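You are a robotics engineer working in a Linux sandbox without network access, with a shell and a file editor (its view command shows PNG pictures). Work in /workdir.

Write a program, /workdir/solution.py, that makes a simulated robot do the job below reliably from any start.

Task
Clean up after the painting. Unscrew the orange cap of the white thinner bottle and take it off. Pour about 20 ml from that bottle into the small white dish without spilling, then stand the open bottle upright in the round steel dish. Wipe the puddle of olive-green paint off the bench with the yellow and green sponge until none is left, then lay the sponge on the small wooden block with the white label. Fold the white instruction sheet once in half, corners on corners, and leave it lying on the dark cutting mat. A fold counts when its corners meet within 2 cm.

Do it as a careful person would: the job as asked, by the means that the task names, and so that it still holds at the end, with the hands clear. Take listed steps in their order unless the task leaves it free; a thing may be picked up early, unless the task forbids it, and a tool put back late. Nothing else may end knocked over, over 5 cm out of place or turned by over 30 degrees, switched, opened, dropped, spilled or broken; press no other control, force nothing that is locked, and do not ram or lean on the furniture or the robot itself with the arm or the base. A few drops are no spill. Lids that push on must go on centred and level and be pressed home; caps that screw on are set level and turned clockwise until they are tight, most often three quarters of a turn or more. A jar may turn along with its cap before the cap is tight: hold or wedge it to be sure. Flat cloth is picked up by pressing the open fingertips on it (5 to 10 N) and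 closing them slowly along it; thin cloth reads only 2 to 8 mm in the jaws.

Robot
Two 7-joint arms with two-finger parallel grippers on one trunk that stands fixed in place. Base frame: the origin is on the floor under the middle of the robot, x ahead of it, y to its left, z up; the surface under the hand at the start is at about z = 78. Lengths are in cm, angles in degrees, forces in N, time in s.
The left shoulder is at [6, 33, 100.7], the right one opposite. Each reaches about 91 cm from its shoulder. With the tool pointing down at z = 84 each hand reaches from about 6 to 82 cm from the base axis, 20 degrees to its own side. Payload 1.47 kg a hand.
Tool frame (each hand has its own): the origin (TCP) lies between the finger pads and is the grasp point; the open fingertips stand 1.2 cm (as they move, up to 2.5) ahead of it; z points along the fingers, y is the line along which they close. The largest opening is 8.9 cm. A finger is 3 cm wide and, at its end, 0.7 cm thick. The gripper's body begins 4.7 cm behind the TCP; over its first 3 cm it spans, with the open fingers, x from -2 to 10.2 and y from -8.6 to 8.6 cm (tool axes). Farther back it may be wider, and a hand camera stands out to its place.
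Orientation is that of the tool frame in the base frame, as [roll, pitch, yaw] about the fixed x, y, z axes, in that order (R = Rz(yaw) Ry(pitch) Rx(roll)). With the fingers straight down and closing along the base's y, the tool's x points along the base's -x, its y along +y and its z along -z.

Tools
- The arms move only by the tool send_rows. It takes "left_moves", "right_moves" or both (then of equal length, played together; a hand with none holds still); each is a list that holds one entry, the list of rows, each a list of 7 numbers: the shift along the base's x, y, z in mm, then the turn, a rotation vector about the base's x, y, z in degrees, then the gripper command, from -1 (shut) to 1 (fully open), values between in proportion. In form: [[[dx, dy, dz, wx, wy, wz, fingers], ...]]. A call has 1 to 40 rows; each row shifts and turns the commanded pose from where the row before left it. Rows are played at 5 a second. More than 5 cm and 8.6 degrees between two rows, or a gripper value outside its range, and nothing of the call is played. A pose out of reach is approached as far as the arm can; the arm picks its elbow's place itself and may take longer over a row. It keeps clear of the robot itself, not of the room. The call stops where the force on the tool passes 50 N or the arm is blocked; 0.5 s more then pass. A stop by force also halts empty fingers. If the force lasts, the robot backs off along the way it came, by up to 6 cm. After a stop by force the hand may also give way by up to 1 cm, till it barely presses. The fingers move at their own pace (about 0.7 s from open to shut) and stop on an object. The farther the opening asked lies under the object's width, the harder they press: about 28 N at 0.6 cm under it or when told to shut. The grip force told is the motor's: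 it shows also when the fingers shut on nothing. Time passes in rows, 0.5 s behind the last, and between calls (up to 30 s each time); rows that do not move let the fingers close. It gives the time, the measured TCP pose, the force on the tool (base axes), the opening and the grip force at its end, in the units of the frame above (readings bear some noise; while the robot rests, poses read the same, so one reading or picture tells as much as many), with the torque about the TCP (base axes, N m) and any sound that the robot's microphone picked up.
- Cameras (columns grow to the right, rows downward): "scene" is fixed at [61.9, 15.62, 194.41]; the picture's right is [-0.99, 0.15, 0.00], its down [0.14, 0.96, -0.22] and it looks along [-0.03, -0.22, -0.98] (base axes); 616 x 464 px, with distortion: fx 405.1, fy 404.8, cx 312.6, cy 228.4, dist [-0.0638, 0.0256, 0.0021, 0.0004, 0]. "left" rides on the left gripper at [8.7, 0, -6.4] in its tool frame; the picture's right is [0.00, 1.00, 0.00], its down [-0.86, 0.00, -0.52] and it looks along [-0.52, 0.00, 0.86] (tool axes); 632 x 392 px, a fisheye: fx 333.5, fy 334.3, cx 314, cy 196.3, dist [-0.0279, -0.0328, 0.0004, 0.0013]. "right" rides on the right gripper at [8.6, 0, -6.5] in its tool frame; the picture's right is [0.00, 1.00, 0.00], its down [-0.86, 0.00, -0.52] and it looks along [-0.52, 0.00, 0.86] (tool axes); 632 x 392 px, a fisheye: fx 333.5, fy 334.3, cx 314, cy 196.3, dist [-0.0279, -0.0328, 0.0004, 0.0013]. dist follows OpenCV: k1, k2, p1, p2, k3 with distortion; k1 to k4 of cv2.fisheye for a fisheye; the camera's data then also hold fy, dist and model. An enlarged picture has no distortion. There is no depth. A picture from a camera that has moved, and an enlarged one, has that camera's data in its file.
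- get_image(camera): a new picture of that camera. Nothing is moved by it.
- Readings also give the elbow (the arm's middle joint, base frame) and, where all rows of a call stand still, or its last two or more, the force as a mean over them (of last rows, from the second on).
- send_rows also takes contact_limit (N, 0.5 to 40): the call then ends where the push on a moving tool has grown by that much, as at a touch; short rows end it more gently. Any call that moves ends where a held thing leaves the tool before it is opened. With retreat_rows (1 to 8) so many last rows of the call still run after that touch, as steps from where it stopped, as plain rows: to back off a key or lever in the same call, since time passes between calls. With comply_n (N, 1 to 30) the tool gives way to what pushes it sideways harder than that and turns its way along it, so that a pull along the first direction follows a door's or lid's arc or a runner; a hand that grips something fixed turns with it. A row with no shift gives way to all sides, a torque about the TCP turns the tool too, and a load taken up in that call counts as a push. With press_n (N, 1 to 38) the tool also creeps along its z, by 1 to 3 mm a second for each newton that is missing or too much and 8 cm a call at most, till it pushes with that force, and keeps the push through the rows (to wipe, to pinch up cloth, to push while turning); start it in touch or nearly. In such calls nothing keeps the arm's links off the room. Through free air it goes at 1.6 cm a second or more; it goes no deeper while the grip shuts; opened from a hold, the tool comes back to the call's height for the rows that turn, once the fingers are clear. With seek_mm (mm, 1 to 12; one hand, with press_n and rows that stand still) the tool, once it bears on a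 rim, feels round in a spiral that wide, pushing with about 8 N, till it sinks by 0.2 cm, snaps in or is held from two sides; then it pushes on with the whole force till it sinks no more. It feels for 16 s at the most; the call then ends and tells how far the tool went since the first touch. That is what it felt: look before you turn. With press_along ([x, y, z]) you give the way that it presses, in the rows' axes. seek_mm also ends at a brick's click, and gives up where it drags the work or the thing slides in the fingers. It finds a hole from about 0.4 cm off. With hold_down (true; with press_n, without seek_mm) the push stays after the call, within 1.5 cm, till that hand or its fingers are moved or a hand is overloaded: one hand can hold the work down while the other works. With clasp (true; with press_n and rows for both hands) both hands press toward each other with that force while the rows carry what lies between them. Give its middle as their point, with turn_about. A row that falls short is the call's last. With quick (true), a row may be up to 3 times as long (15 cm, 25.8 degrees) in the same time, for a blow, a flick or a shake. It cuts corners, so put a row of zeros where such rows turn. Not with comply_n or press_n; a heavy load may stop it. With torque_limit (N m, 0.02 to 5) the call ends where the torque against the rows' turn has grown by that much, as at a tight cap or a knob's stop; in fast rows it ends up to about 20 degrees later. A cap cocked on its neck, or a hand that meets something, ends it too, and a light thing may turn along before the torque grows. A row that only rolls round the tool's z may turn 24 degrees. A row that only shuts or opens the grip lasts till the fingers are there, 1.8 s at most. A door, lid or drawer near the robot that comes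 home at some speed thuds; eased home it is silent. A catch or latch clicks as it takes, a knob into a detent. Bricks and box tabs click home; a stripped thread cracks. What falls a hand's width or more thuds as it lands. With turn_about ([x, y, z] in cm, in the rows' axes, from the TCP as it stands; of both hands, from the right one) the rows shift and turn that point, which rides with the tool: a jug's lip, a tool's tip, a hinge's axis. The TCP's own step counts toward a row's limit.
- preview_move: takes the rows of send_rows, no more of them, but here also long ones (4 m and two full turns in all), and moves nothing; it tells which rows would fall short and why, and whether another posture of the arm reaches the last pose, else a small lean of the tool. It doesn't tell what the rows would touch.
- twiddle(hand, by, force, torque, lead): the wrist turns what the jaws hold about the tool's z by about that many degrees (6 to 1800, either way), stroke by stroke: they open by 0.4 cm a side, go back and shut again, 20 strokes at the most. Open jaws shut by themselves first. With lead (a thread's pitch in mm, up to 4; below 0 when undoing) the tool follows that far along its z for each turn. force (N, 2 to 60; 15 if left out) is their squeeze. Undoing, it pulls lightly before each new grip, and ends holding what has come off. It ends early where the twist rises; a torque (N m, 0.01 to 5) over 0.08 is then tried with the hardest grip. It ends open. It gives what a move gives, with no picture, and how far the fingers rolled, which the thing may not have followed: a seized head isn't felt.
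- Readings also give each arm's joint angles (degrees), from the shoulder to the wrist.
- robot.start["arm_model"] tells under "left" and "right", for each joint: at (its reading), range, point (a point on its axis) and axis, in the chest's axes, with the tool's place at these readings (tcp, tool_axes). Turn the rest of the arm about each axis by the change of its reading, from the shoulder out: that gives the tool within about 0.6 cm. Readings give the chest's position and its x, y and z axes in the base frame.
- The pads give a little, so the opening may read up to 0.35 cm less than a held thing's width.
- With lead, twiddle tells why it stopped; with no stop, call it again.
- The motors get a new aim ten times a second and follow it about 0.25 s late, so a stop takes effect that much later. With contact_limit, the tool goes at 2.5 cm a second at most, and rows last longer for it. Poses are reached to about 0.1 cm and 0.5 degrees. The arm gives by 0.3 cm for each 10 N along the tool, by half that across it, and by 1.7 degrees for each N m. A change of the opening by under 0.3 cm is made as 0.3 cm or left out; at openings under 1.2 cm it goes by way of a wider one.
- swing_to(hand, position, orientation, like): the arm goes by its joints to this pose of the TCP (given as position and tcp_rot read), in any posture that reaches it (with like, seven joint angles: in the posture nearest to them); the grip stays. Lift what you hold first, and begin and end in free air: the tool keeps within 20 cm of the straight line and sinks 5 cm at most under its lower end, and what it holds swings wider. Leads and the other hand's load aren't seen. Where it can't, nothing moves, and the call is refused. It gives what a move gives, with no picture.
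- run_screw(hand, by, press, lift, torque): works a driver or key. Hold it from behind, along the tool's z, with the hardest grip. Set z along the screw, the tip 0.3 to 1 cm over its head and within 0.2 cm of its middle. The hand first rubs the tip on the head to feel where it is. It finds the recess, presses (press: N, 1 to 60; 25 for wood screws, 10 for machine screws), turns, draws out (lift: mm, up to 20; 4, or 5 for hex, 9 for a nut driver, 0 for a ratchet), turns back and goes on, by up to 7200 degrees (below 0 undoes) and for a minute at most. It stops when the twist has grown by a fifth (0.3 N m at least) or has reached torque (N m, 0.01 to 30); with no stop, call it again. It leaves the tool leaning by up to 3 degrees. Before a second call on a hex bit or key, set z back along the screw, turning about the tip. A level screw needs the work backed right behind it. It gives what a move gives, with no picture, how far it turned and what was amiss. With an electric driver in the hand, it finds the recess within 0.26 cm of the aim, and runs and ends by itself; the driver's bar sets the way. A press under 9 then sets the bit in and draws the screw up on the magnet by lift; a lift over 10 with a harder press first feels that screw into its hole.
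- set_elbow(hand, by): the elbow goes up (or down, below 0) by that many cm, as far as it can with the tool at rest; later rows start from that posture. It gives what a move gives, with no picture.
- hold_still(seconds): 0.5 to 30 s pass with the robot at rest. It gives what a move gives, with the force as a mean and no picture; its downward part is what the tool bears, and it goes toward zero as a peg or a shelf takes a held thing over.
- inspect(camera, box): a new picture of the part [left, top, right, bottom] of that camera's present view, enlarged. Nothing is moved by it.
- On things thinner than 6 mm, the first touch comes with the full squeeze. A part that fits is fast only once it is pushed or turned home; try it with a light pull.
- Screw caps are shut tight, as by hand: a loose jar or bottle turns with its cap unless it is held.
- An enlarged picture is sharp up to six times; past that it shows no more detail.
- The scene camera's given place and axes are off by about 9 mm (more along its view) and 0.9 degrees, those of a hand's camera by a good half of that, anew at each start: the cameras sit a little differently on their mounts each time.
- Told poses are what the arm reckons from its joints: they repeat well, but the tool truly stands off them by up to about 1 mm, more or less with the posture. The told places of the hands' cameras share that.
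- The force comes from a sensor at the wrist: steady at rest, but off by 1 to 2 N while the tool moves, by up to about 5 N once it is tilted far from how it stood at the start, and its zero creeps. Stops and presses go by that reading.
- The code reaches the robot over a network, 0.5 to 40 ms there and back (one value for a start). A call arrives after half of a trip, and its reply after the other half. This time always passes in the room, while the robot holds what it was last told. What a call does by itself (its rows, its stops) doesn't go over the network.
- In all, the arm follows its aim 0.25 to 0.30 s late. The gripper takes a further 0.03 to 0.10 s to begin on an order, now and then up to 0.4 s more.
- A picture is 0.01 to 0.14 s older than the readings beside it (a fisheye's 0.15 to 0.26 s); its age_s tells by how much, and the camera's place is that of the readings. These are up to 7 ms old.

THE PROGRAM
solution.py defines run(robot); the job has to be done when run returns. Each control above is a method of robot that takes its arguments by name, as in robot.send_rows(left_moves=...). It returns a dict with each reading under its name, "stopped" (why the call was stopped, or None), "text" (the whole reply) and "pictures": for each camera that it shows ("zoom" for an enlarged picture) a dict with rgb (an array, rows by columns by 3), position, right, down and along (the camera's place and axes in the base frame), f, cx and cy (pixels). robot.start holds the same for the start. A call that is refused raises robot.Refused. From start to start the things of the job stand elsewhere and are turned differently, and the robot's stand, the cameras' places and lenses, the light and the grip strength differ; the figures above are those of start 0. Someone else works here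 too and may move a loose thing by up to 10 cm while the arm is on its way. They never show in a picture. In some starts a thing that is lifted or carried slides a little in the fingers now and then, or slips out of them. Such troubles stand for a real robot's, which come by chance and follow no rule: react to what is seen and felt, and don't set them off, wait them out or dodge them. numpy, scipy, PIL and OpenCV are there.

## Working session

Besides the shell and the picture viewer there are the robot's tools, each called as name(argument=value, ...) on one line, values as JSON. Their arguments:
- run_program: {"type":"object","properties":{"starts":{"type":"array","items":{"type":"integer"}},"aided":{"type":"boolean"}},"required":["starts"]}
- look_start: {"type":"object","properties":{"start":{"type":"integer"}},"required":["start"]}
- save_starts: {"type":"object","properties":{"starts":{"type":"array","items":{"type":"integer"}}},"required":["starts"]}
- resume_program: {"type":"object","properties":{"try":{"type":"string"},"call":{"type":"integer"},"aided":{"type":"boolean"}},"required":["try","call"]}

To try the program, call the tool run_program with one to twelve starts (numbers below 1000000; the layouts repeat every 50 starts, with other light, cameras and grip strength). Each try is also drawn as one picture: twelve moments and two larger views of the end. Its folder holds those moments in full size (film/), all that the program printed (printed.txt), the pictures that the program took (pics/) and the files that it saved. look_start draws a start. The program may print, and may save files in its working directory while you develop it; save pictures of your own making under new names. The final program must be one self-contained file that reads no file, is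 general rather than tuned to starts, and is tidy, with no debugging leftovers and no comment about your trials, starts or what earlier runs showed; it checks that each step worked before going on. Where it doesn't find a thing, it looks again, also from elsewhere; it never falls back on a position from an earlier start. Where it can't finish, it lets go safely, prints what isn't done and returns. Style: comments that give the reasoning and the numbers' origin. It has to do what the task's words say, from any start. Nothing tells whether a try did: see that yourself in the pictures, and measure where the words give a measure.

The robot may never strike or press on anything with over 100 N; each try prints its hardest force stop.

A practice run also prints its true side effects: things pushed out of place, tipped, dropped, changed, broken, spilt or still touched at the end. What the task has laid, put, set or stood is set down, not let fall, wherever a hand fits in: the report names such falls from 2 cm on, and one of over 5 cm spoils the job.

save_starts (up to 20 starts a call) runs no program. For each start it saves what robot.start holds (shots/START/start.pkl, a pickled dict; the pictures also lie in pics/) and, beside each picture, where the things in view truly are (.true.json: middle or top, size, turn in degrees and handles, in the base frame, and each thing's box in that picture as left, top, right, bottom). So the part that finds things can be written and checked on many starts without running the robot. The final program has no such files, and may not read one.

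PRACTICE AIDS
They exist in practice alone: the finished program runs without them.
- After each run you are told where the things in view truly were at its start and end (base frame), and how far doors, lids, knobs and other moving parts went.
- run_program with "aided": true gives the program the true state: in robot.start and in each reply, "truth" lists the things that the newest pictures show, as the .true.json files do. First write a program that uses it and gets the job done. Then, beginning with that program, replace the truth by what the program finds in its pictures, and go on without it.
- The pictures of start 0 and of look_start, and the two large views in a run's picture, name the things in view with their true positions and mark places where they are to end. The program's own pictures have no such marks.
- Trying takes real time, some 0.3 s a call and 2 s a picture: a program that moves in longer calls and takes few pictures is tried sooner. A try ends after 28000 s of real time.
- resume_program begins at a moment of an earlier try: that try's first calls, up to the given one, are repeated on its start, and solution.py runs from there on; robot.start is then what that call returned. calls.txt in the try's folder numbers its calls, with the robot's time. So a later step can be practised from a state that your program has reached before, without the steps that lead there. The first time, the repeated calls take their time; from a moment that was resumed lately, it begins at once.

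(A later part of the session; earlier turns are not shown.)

View /workdir/tmp/m.png

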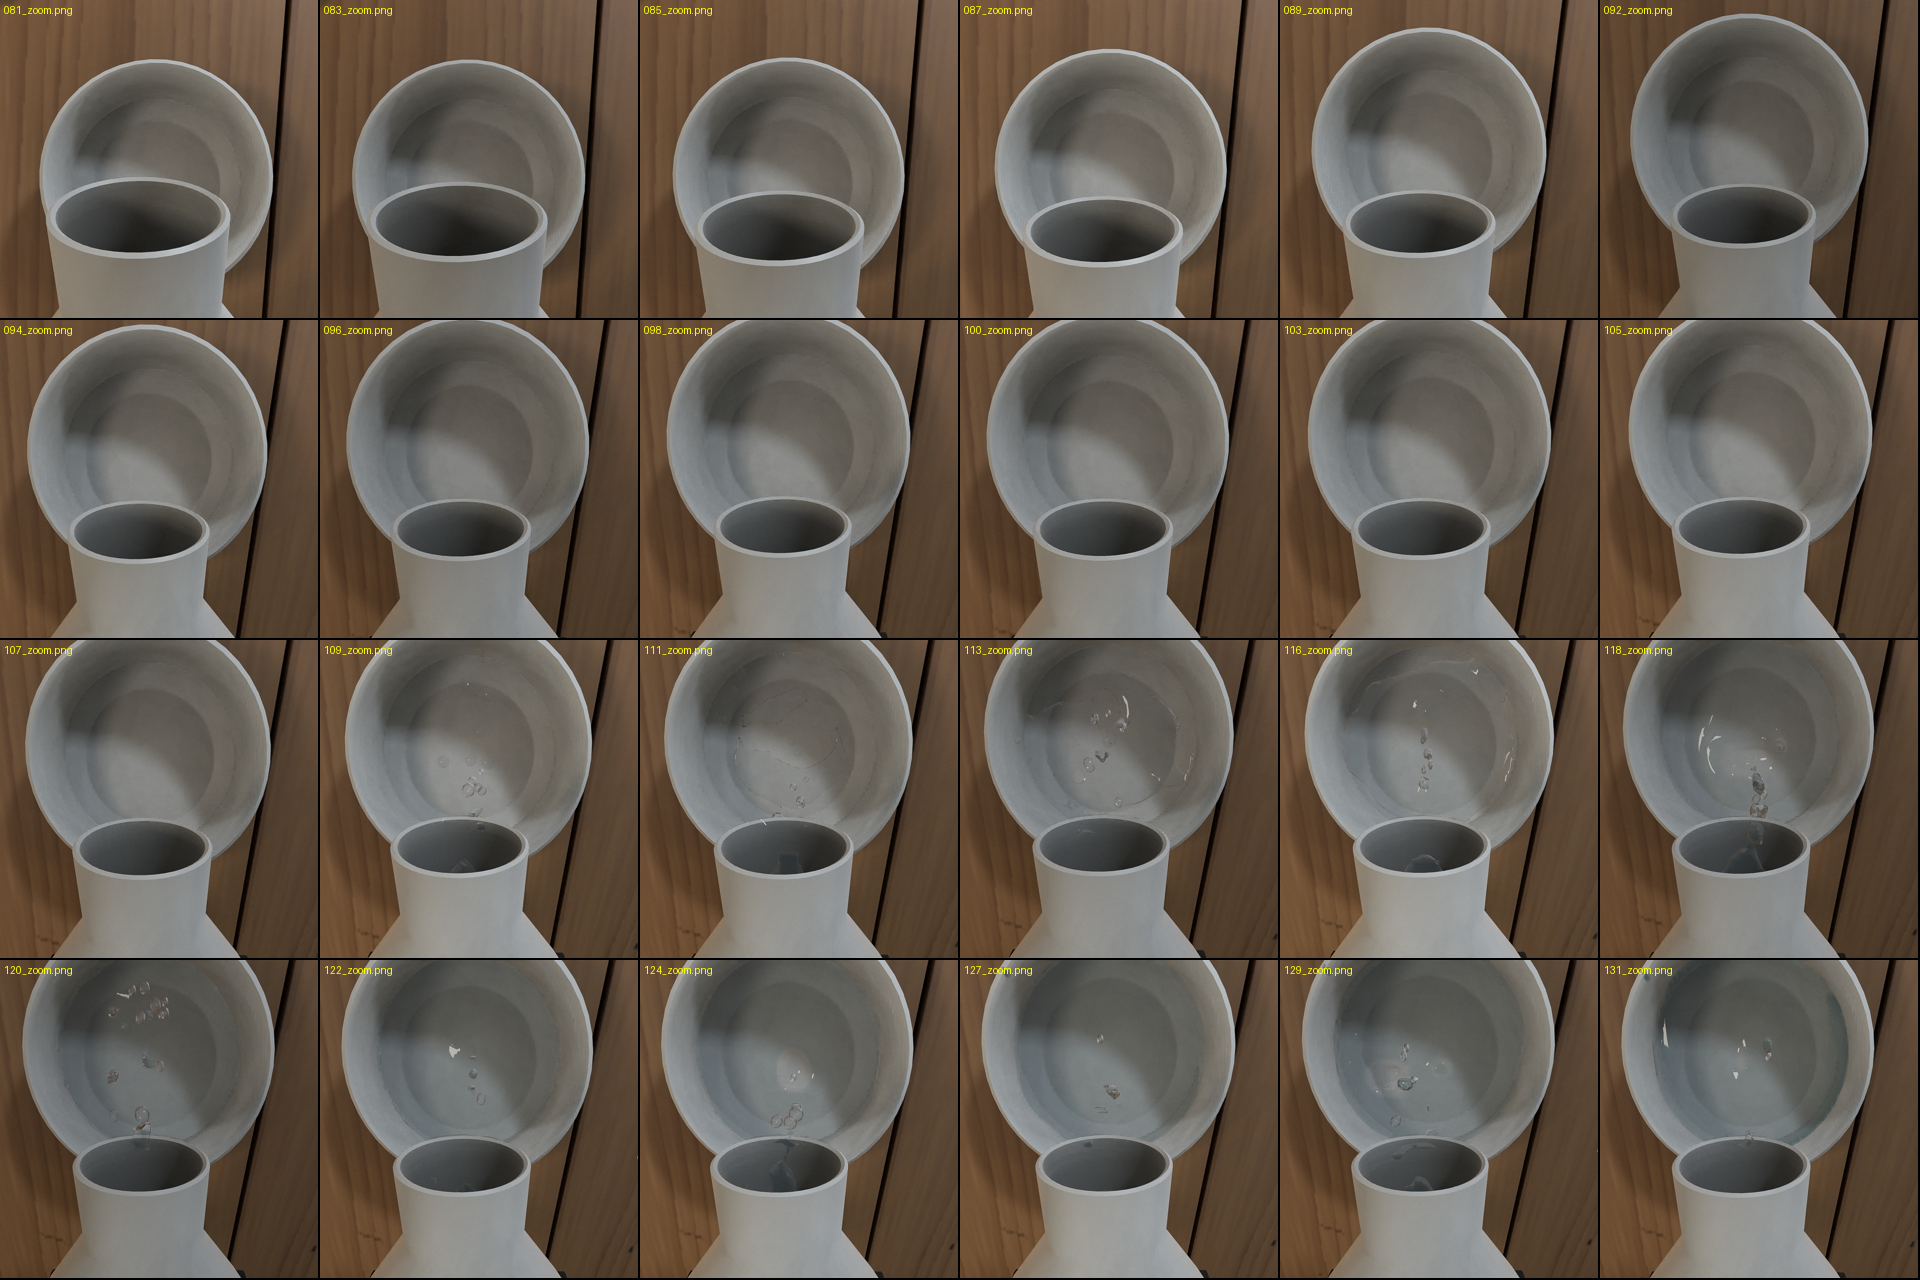

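```bash
cd /workdir && sed -n 1,560p solution.py
```

```text
"""Cleans up after the painting: opens the thinner bottle, pours 20 ml, stands the bottle in the
steel dish, wipes up the paint, lays the sponge on the block and folds the instruction sheet.

Lengths are in cm and angles in degrees, in the robot's base frame. All places come from the two
hand cameras, whose mounts are first fitted to marks on the bench. Each thing is looked at again just
before a hand goes to it, since it may have been moved, and each carried thing is felt for after every
call, since it may slip. A step that can't be finished raises Trouble; the hands are then cleared.
"""
import time
from contextlib import suppress
from functools import cached_property
from itertools import product

import cv2
import numpy as np
from scipy import ndimage
from scipy.optimize import least_squares, minimize
from scipy.spatial import KDTree
from scipy.spatial.transform import Rotation

X, Y, Z = np.eye(3)


class Trouble(Exception):
    """A step can't be finished; the text says why."""


class Slipped(Trouble):
    """A carried thing has left the fingers."""


# ------------------------------------------------------------------ geometry

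def heading(degrees):
    """The level unit vector with that azimuth."""
    return np.array([np.cos(np.radians(degrees)), np.sin(np.radians(degrees)), 0.0])


def azimuth(vector):
    return float(np.degrees(np.arctan2(vector[1], vector[0])))


def wrap(degrees, period=360):
    return (degrees + period / 2) % period - period / 2


def at(point, z):
    """The point's x and y at height z."""
    return np.array([point[0], point[1], z], float)


def apart(a, b):
    """The level distance of two points."""
    return float(np.hypot(a[0] - b[0], a[1] - b[1]))


def ramp(value, low, high):
    """0 at `low`, 1 at `high`, and level beyond them."""
    return np.clip((value - low) / (high - low), 0, 1)


def matrix(turn):
    """The matrix of a rotation vector in degrees."""
    return Rotation.from_rotvec(np.radians(turn)).as_matrix()


def turn_of(rot):
    return np.degrees(Rotation.from_matrix(rot).as_rotvec())


def pointing(camera, lean=0.0, toward=None):
    """The tool pointing down with its camera on the side of azimuth `camera`, then leant so
    that the fingers point `lean` degrees off the vertical toward an azimuth (the camera's)."""
    tilt = np.cross(heading(camera if toward is None else toward), Z) * lean
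    return matrix(tilt) @ matrix(Z * camera) @ np.diag([1.0, -1.0, -1.0])


def tilt_and_camera(rot):
    """Undoes `pointing`: the lean as a rotation vector, and the camera's azimuth."""
    axis = np.cross(-Z, rot[:, 2])
    size = np.linalg.norm(axis)
    tilt = axis / max(size, 1e-9) * np.degrees(np.arctan2(size, -rot[2, 2]))
    return tilt, azimuth(matrix(-tilt) @ rot[:, 0])


def tip_ahead(width):
    """How far the fingertips stand ahead of the TCP: they swing forward as they close."""
    return float(np.interp(width, [0, 5, 7, 7.7, 8.36, 8.9], [2.6, 2.35, 1.95, 1.75, 1.52, 1.3]))


def vantage(target, distance, rot):
    """The pose from which a hand's camera sees the target at that distance, 23 degrees off the
    fingers' line: a little above the picture's middle, where the fingers don't hide it."""
    sight = rot @ np.array([-np.sin(np.radians(23)), 0, np.cos(np.radians(23))])
    return target - sight * distance - rot @ np.array([8.7, 0, -6.4]), rot


# ------------------------------------------------------------------- cameras

# The bench's wood as log(red/green), log(blue/green) and log(green), for a camera with no cast.
WOOD = np.array([0.33, -0.41, 4.5])


class View:
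    """A picture with its camera. `mount` corrects the camera's told place: a shift (cm) and a
    turn (degrees), both in the camera's own axes. `tone` is how that camera shows the bench."""

    def __init__(self, picture, mount=np.zeros(6), tone=WOOD):
        self.picture, self.tone = picture, tone
        self.rgb = np.ascontiguousarray(picture["rgb"], np.uint8)
        told = np.array([picture["right"], picture["down"], picture["along"]], float).T
        self.position = np.array(picture["position"], float) + told @ mount[:3]
        self.axes = told @ matrix(mount[3:])
        self.f = picture["f"]
        self.scale = np.array([picture["f"], picture.get("fy", picture["f"])])
        self.middle = np.array([picture["cx"], picture["cy"]])
        self.fisheye = picture["dist"] if picture.get("model") == "fisheye" else None

    def bend(self, angle):
        k = self.fisheye
        return angle * (1 + k[0] * angle ** 2 + k[1] * angle ** 4 + k[2] * angle ** 6 + k[3] * angle ** 8)

    def project(self, points):
        """Pixels of base-frame points; far outside the picture where the lens doesn't see them."""
        local = (np.asarray(points, float) - self.position) @ self.axes
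        off = np.hypot(local[..., 0], local[..., 1]) + 1e-9
        angle = np.arctan2(off, local[..., 2])
        seen = angle < 1.1
        angle = np.minimum(angle, 1.1)
        radius = np.where(seen, np.tan(angle) if self.fisheye is None else self.bend(angle), 9.0)
        return local[..., :2] * (radius / off)[..., None] * self.scale + self.middle

    def rays(self, pixels):
        flat = (np.asarray(pixels, float) - self.middle) / self.scale
        radius = np.hypot(flat[..., 0], flat[..., 1]) + 1e-9
        if self.fisheye is None:
            angle = np.arctan(radius)
        else:
            table = np.linspace(0, 1.25, 500)
            angle = np.interp(radius, self.bend(table), table)
        local = np.concatenate([flat * (np.sin(angle) / radius)[..., None], np.cos(angle)[..., None]], -1)
        return local @ self.axes.T

    def on_level(self, pixels, z):
        """Where the pixels' rays meet the level z."""
        rays = self.rays(pixels)
        return self.position + rays * ((z - self.position[2]) / rays[..., 2])[..., None]

    def sample(self, image, points):
        """The image's values at a two-dimensional array of base-frame points."""
        pixels = self.project(points).astype(np.float32)
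        return cv2.remap(image, pixels[..., 0], pixels[..., 1], cv2.INTER_LINEAR)

    @cached_property
    def usable(self):
        """1 where the picture shows the room, 0 in the lens's black corners and on the fingers."""
        if self.fisheye is None:
            return np.ones(self.rgb.shape[:2], np.float32)
        rgb = cv2.blur(self.rgb, (5, 5))
        # In dim light the sponge is as dark as they are, but it has twice as much green as red.
        dark = ((rgb.max(-1) < 45) & (rgb[..., 1] < 1.5 * rgb[..., 0] + 2)).astype(np.uint8)
        _, labels = cv2.connectedComponents(cv2.morphologyEx(dark, cv2.MORPH_OPEN, np.ones((7, 7))))
        rim = np.unique(np.r_[labels[-1], labels[:, 0], labels[:, -1]])
        return 1 - cv2.dilate(np.isin(labels, rim[rim > 0]).astype(np.float32), np.ones((7, 7)))

    @cached_property
    def logs(self):
        red, green, blue = np.moveaxis(np.log(cv2.GaussianBlur(self.rgb.astype(np.float32), (0, 0), 0.8) + 4), -1, 0)
        return np.dstack([red - green, blue - green, green])

    @cached_property
    def tints(self):
        """Redness, warmth and light, free of the camera's cast and gain. Shade and glare move a
        colour along the line from wood to grey; redness is measured across that line."""
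        red, blue, light = np.moveaxis((self.logs - self.tone + WOOD).astype(np.float32), -1, 0)
        return red + 0.55 * blue, red - blue, light - WOOD[2].astype(np.float32)


# --------------------------------------------------------------------- hands

OPEN = 8.9
AT_REST = [-15, -30, -12, 126, -6, 84, -25]  # a parked arm's joints, with the elbow over the line to the wrist
NEAREST = [20.0, -np.inf, -np.inf]  # the bench begins here, and closer in the arms can't fold enough
CLEAR = 98.0  # at this height the fingers pass 4 cm over the bottle, the tallest thing on the bench


class Hand:
    """One arm with its gripper and camera. Both hands share `state`, the newest readings."""

    def __init__(self, robot, state, side):
        self.robot, self.state, self.side = robot, state, side
        self.sign = 1 if side == "left" else -1
        self.shoulder = np.array([6.0, 33.0 * self.sign, 100.7])
        self.opening = OPEN
        self.carrying = False
        self.held_width = 0.0
        self.mount, self.tone = np.zeros(6), WOOD
        self.first_sight = View(state["pictures"][side]), self.pos, self.rot

    def call(self, name, **arguments):
        reply = getattr(self.robot, name)(**arguments)
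        self.state.update(reply)
        if self.carrying and ("left the" in (reply.get("stopped") or "") or not self.presses(self.held_width, 0.9)):
            self.carrying = False
            raise Slipped(f"it slipped out of the {self.side} hand")
        return reply

    def reading(self, name):
        return np.array(self.state[f"{self.side}_{name}"], float)

    @property
    def pos(self):
        return self.reading("position")

    @property
    def rot(self):
        return Rotation.from_euler("xyz", self.reading("tcp_rot"), degrees=True).as_matrix()

    @property
    def width(self):
        return float(self.reading("gripper_width"))

    @property
    def loaded(self):
        """Whether the jaws press on anything at all, be it at another width than they took it."""
        return self.width > 1 and self.reading("gripper_force") >= 1.5

    def outward(self, point):
        """The azimuth from the shoulder to the point."""
        return azimuth(np.asarray(point) - self.shoulder)

    def reaches(self, point):
        """Pointing down, the tool gets 71 cm from its shoulder, and the robot keeps it 14 cm from the
        other one, with the camera standing out by 10 cm; the rest is margin."""
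        return apart(point, self.shoulder) <= 67 and apart(point, self.shoulder * [1, -1, 1]) >= 25

    def moves(self, rows):
        """Rows of six numbers as send_rows takes them, with the jaws' command added."""
        jaw = float(np.clip(2 * self.opening / OPEN - 1, -1, 1))
        return {f"{self.side}_moves": [[[*map(float, row), jaw] for row in rows]]}

    def send(self, rows, **options):
        """Plays rows of six numbers; returns why they were stopped, or None."""
        for first in range(0, len(rows), 40):
            stopped = self.call("send_rows", **self.moves(rows[first:first + 40]), **options)["stopped"]
            if stopped:
                return stopped
        return None

    def path(self, poses, step=3.5, turn=8.0, **options):
        """Straight lines through (position, orientation) poses, `step` cm and `turn` degrees a row."""
        pos, rot, rows = self.pos, self.rot, []
        for next_pos, next_rot in poses:
            shift, swing = next_pos - pos, turn_of(next_rot @ rot.T)
            count = int(max(np.linalg.norm(shift) / step, np.linalg.norm(swing) / turn)) + 1
            rows += [[*(10 * shift / count), *(swing / count)]] * count
            pos, rot = next_pos, next_rot
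        return self.send(rows, **options)

    def move(self, pos, rot=None, **options):
        return self.path([(pos, self.rot if rot is None else rot)], **options)

    def shift(self, by, **options):
        return self.move(self.pos + by, **options)

    def travel(self, pos, rot, step=3.5, turn=8.0):
        """A straight move that turns the way round that the last joint allows: its stop lies
        where the camera faces the arm's own shoulder, so the camera never passes that side."""
        start = self.pos
        (tilt0, camera0), (tilt1, camera1) = tilt_and_camera(self.rot), tilt_and_camera(rot)
        by_joint = self.outward(start) + self.sign * self.reading("joint angles")[6]
        camera0 = by_joint + wrap(camera0 - by_joint)
        camera1 = self.outward(pos) + wrap(camera1 - self.outward(pos))
        count = int(max(np.linalg.norm(pos - start) / step,
                        np.hypot(camera1 - camera0, np.linalg.norm(tilt1 - tilt0)) / turn) * 1.03) + 1
        poses = [(start + (pos - start) * part,
                  matrix(tilt0 + (tilt1 - tilt0) * part) @ pointing(camera0 + (camera1 - camera0) * part))
                 for part in np.linspace(0, 1, count + 1)[1:]]
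        self.path(poses, step=step, turn=turn)
        self.arrive(pos, rot)

    def arrive(self, pos, rot):
        """Checks that a pose in free air was reached, and makes up a shortfall once."""
        for last in (False, True):
            if np.linalg.norm(self.pos - pos) < 0.5 and np.linalg.norm(turn_of(rot @ self.rot.T)) < 2:
                return
            if last:
                raise Trouble(f"the {self.side} hand can't get to {np.round(pos)}")
            self.move(pos, rot, step=2.0)

    def rise(self, z, **options):
        if self.pos[2] < z - 0.5:
            self.move(at(self.pos, z), **options)

    def grip(self, opening, rows=1, **options):
        """Drives the jaws to that opening and returns the one they came to."""
        self.opening = opening
        self.send([np.zeros(6)] * rows, **options)
        return self.width

    def presses(self, width, slack):
        """Whether the jaws press on something of about that width. The force drops for a moment
        when a thing only slides in them, so a low reading counts only if it stays low."""
        for _ in range(2):
            if abs(self.width - width) < slack and self.reading("gripper_force") < 1.5:
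                self.state.update(self.robot.hold_still(seconds=0.5))
        return abs(self.width - width) < slack and self.reading("gripper_force") >= 1.5

    def hold(self, opening, width):
        """Closes on a thing of that width; true if the jaws then have it."""
        self.held_width = self.grip(opening)
        self.carrying = self.presses(width, 0.5)
        return self.carrying

    def release(self, opening):
        self.carrying = False
        self.grip(opening)

    def touch(self, depth, limit=3.0):
        """Sinks by up to `depth`; true if it met something."""
        return "force" in (self.shift(-Z * depth, step=0.4, contact_limit=limit) or "")

    def picture(self, name, **arguments):
        # A picture is up to 0.26 s old: without a pause it shows the arm still settling.
        time.sleep(0.4)
        pictures = self.call(name, camera=self.side, **arguments)["pictures"]
        return View(pictures.get("zoom") or pictures[self.side], self.mount, self.tone)

    def look(self):
        return self.picture("get_image")

    def zoom(self, point, radius):
        """An enlarged picture of what lies within `radius` cm of a point."""
        first, first_pos, first_rot = self.first_sight
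        point = first_pos + first_rot @ self.rot.T @ (point - self.pos)
        height, width = first.rgb.shape[:2]
        half = min(np.arctan(radius / np.linalg.norm(point - first.position)) * first.f, height / 2)
        u, v = np.clip(first.project(point), half, [width - half, height - half])
        return self.picture("inspect", box=[int(u - half), int(v - half), int(u + half), int(v + half)])

    def park(self):
        """Out to its own side, clear of the other arm's work and high above the bench. With every
        move the posture drifts, toward a low elbow or a joint's stop, so it is also set back here."""
        self.rise(CLEAR)
        home = np.array([34.0, 50.0 * self.sign, 108.0])
        if self.reading("joint angles")[5] > 0:
            self.travel(home, pointing(0))
        else:  # the wrist has gone over to its other side, from where no straight move gets there
            self.rise(home[2])
        if np.abs(self.reading("joint angles") - AT_REST).max() > 10:
            with suppress(self.robot.Refused):
                self.call("swing_to", hand=self.side, position=home.tolist(), orientation=[180, 0, 0], like=AT_REST)


def shift_both(left, right, by):
    """Both hands go the same way together, half a cm a row."""
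    count = min(int(np.linalg.norm(by) / 0.5) + 1, 40)
    rows = [np.r_[10 * by / count, 0, 0, 0]] * count
    left.call("send_rows", **left.moves(rows), **right.moves(rows))


# ------------------------------------------- maps of the bench, and the cameras' mounts

BENCH = 78.0  # its height, as given


class Plan:
    """A picture redrawn as a map of the level z, `cell` cm a pixel; rows go along x, columns along y."""

    def __init__(self, view, middle, half, z, cell):
        half = np.broadcast_to(half, 2)
        self.origin, self.cell, self.z = np.asarray(middle[:2]) - half, cell, z
        rows, columns = np.mgrid[:int(2 * half[0] / cell), :int(2 * half[1] / cell)]
        self.points = self.place(rows, columns)
        self.pixels = view.project(self.points).astype(np.float32)
        self.rgb = self.draw(view.rgb)
        self.seen = self.draw(view.usable) > 0.99

    def draw(self, image):
        return cv2.remap(image, self.pixels[..., 0], self.pixels[..., 1], cv2.INTER_LINEAR)

    def place(self, row, column):
        return np.stack(np.broadcast_arrays(self.origin[0] + row * self.cell,
                                            self.origin[1] + column * self.cell, self.z), -1)


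def texture(plan):
    """The fine pattern of a map, free of shading."""
    grey = np.log(plan.rgb.astype(np.float32).sum(-1) + 30)
    return np.clip(cv2.GaussianBlur(grey, (0, 0), 1.0) - cv2.GaussianBlur(grey, (0, 0), 5), -0.08, 0.08)


def peak(score):
    """The row and column of an array's maximum, to a fraction of a pixel; None on its border."""
    row, column = np.unravel_index(np.argmax(score), score.shape)
    if not (0 < row < score.shape[0] - 1 and 0 < column < score.shape[1] - 1):
        return None
    lines = score[row - 1:row + 2, column], score[row, column - 1:column + 2]
    return np.array([row, column]) + [(a - c) / (2 * (a - 2 * b + c) - 1e-9) for a, b, c in lines]


def shared_marks(first, second, patch=14, search=22):
    """Pairs of places at which two maps show the same mark on the bench."""
    (a, pattern_a, bare_a), (b, pattern_b, bare_b) = first, second
    both = cv2.erode((bare_a & bare_b).astype(np.uint8), np.ones((2 * patch + 1,) * 2), borderValue=0)
    reach = patch + search
    both[:reach], both[-reach:], both[:, :reach], both[:, -reach:] = 0, 0, 0, 0
    corners = cv2.goodFeaturesToTrack(pattern_a, 120, 0.001, 12, mask=both, blockSize=15)
    for column, row in [] if corners is None else corners[:, 0].astype(int):
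        score = cv2.matchTemplate(pattern_b[row - reach:row + reach + 1, column - reach:column + reach + 1],
                                  pattern_a[row - patch:row + patch + 1, column - patch:column + patch + 1],
                                  cv2.TM_CCOEFF_NORMED)
        best = peak(score)
        if best is None or score.max() < 0.6:
            continue
        # Wood grain matches itself all along its run: only a peak that stands alone is a mark.
        rows, columns = np.indices(score.shape)
        if score[np.hypot(rows - best[0], columns - best[1]) > 5].max() < score.max() - 0.06:
            yield a.place(row, column), b.place(row + best[0] - search, column + best[1] - search)


def calibrate(shots):
    """Finds how the two hand cameras truly sit on their mounts. `shots` are (side, view) with the
    hands turned different ways; with the right mounts, all put a mark at the same place."""
    maps = []
    for _, view in shots:
        plan = Plan(view, (50, 0), (32, 64), BENCH, 0.125)
        red, green, blue = np.moveaxis(cv2.blur(plan.rgb, (9, 9)).astype(float), -1, 0)
        near = np.linalg.norm(plan.points - view.position, axis=-1) < 62
        maps.append((plan, texture(plan), plan.seen & near & (red + green > 2.5 * blue)))
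    groups = []
    for i in range(len(shots)):
        for j in range(i):
            pairs = np.array(list(shared_marks(maps[i], maps[j])))
            if len(pairs):
                groups.append([(shots[k][0], shots[k][1], shots[k][1].project(pairs[:, n]))
                               for n, k in enumerate((i, j))])

    def misses(mounts):
        mount = {"left": mounts[:6], "right": mounts[6:]}
        places = [[View(view.picture, mount[side]).on_level(pixels, BENCH) for side, view, pixels in group]
                  for group in groups]
        return np.concatenate([(a - b)[:, :2] for a, b in places])

    mounts = np.zeros(12)
    if not groups:
        raise Trouble("the cameras see no marks on the bench")
    # The mounts are off by about half a cm and half a degree: a weak pull toward zero.
    for scale in (0.6, 0.25, 0.08):
        mounts = least_squares(lambda m: np.r_[misses(m).ravel(), 0.1 * m], mounts,
                               loss="cauchy", f_scale=scale).x
    return {"left": mounts[:6], "right": mounts[6:]}


# -------------------------------------------------------------- finding things

# Each test gives 0 to 1 for every pixel. Redness reads about 0.3 on the cap, 0.11 on the bench,
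# 0.05 on the block, 0 on white and steel, -0.25 on paint and -0.65 on the sponge's green side;
# warmth about 0.73 on wood, 0.2 on steel and 0.1 on white; light 0 on wood and 0.85 on paper.

def orange(redness, warmth, light):
    return ramp(redness, 0.14, 0.25)


def grey(redness, warmth, light):
    return ramp(warmth, 0.58, 0.32) * ramp(redness, -0.2, -0.1)


def white(redness, warmth, light):
    return grey(redness, warmth, light) * ramp(light, -0.6, -0.15)


def cream_or_orange(redness, warmth, light):
    """The capped bottle; its white is warmer than the paper's by about 0.12."""
    cream = white(redness, warmth, light) * ramp(warmth, -0.08, 0.12)
    return np.maximum(cream, orange(redness, warmth, light))


def paper(redness, warmth, light):
    return ramp(warmth, 0.45, 0.2) * ramp(light, 0.2, 0.65)


def green(redness, warmth, light):
    return ramp(redness, -0.28, -0.48)


def olive(redness, warmth, light):
    return ramp(redness, 0.0, -0.16) * ramp(warmth, 0.15, 0.35)


def tan(redness, warmth, light):
    return ramp(redness, 0.12, 0.04) * ramp(redness, -0.15, -0.05) * ramp(warmth, 0.3, 0.45)


def wood(redness, warmth, light):
    return ramp(np.abs(redness - 0.1), 0.12, 0.08) * ramp(warmth, 0.25, 0.4) * ramp(light, -1.2, -0.9)


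def circle(radius, z):
    return np.array([at(radius * heading(angle), z) for angle in range(0, 360, 10)])


def oblong(length, width, z, corner=0.01):
    """A rectangle with rounded corners, its length along x."""
    ring = circle(corner, z)
    return ring + np.sign(circle(1, 0) + [1e-6, 1e-6, 0]) * [length / 2 - corner, width / 2 - corner, 0]


class Shape:
    """A convex thing as its level outlines, the top one first, and the test for its colour.
    A pose is (x, y, turn); `period` is the turn that leaves it the same, 0 if it is round.
    `least` is the outline contrast from which a match counts as the thing."""

    def __init__(self, name, colour, least, outlines, period=0):
        self.name, self.colour, self.least, self.outlines, self.period = name, colour, least, outlines, period
        self.top = outlines[0][0, 2]
        self.radius = np.hypot(*outlines[0][:, :2].T).max()

    def raised(self, by):
        outlines = [outline + by * Z for outline in self.outlines]
        return type(self)(self.name, self.colour, self.least, outlines, self.period)

    def placed(self, pose, points=None):
        points = np.concatenate(self.outlines) if points is None else points
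        return points @ matrix(Z * pose[2]).T + at(pose, 0)

    def silhouette(self, pose, view, count=64):
        """Points along its outline as the camera sees it, on the level of its top, and their normals."""
        rays = self.placed(pose) - view.position
        flat = view.position + rays * ((self.top - view.position[2]) / rays[:, 2])[:, None]
        hull = flat[cv2.convexHull(flat[:, :2].astype(np.float32), returnPoints=False)[:, 0]]
        hull = np.roll(hull, -np.argmax(hull @ heading(pose[2] + 33)), 0)
        hull = np.vstack([hull, hull[:1]])
        run = np.r_[0, np.cumsum(np.linalg.norm(np.diff(hull, axis=0), axis=1))]
        ring = np.stack([np.interp(np.linspace(0, run[-1], count + 1), run, column) for column in hull.T], -1)
        normals = np.cross(np.diff(ring, axis=0), Z)
        return (ring[1:] + ring[:-1]) / 2, normals / np.linalg.norm(normals, axis=1)[:, None]

    def contrast(self, pose, view, image):
        """How much more it has its colour just inside the outline than just outside, and the
        share of the outline that is in sight."""
        edge, normals = self.silhouette(pose, view)
        gaps = np.array([0.06, 0.15, 0.3, 0.5])[:, None, None]
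        inside, outside = (view.sample(image, edge + side * gaps * normals) for side in (-1, 1))
        seen = inside[..., 1] * outside[..., 1]
        return (seen * (inside[..., 0] - outside[..., 0])).sum() / (seen.sum() + 1), seen.mean()

    def images(self, views):
        return [np.dstack([self.colour(*view.tints), view.usable]).astype(np.float32) for view in views]

    def guesses(self, views, images, middle, half, count):
        """The best matches of its top face on the map that the views make together."""
        cell = 0.25
        rows, columns = np.mgrid[:int(2 * half[0] / cell), :int(2 * half[1] / cell)]
        points = np.dstack([middle[0] - half[0] + rows * cell, middle[1] - half[1] + columns * cell,
                            np.full(rows.shape, self.top)])
        total = np.zeros(rows.shape + (2,), np.float32)
        for view, image in zip(views, images):
            weight = (30 / np.linalg.norm(points - view.position, axis=-1)) ** 2
            total += view.sample(image * image[..., 1:], points) * weight[..., None]
```

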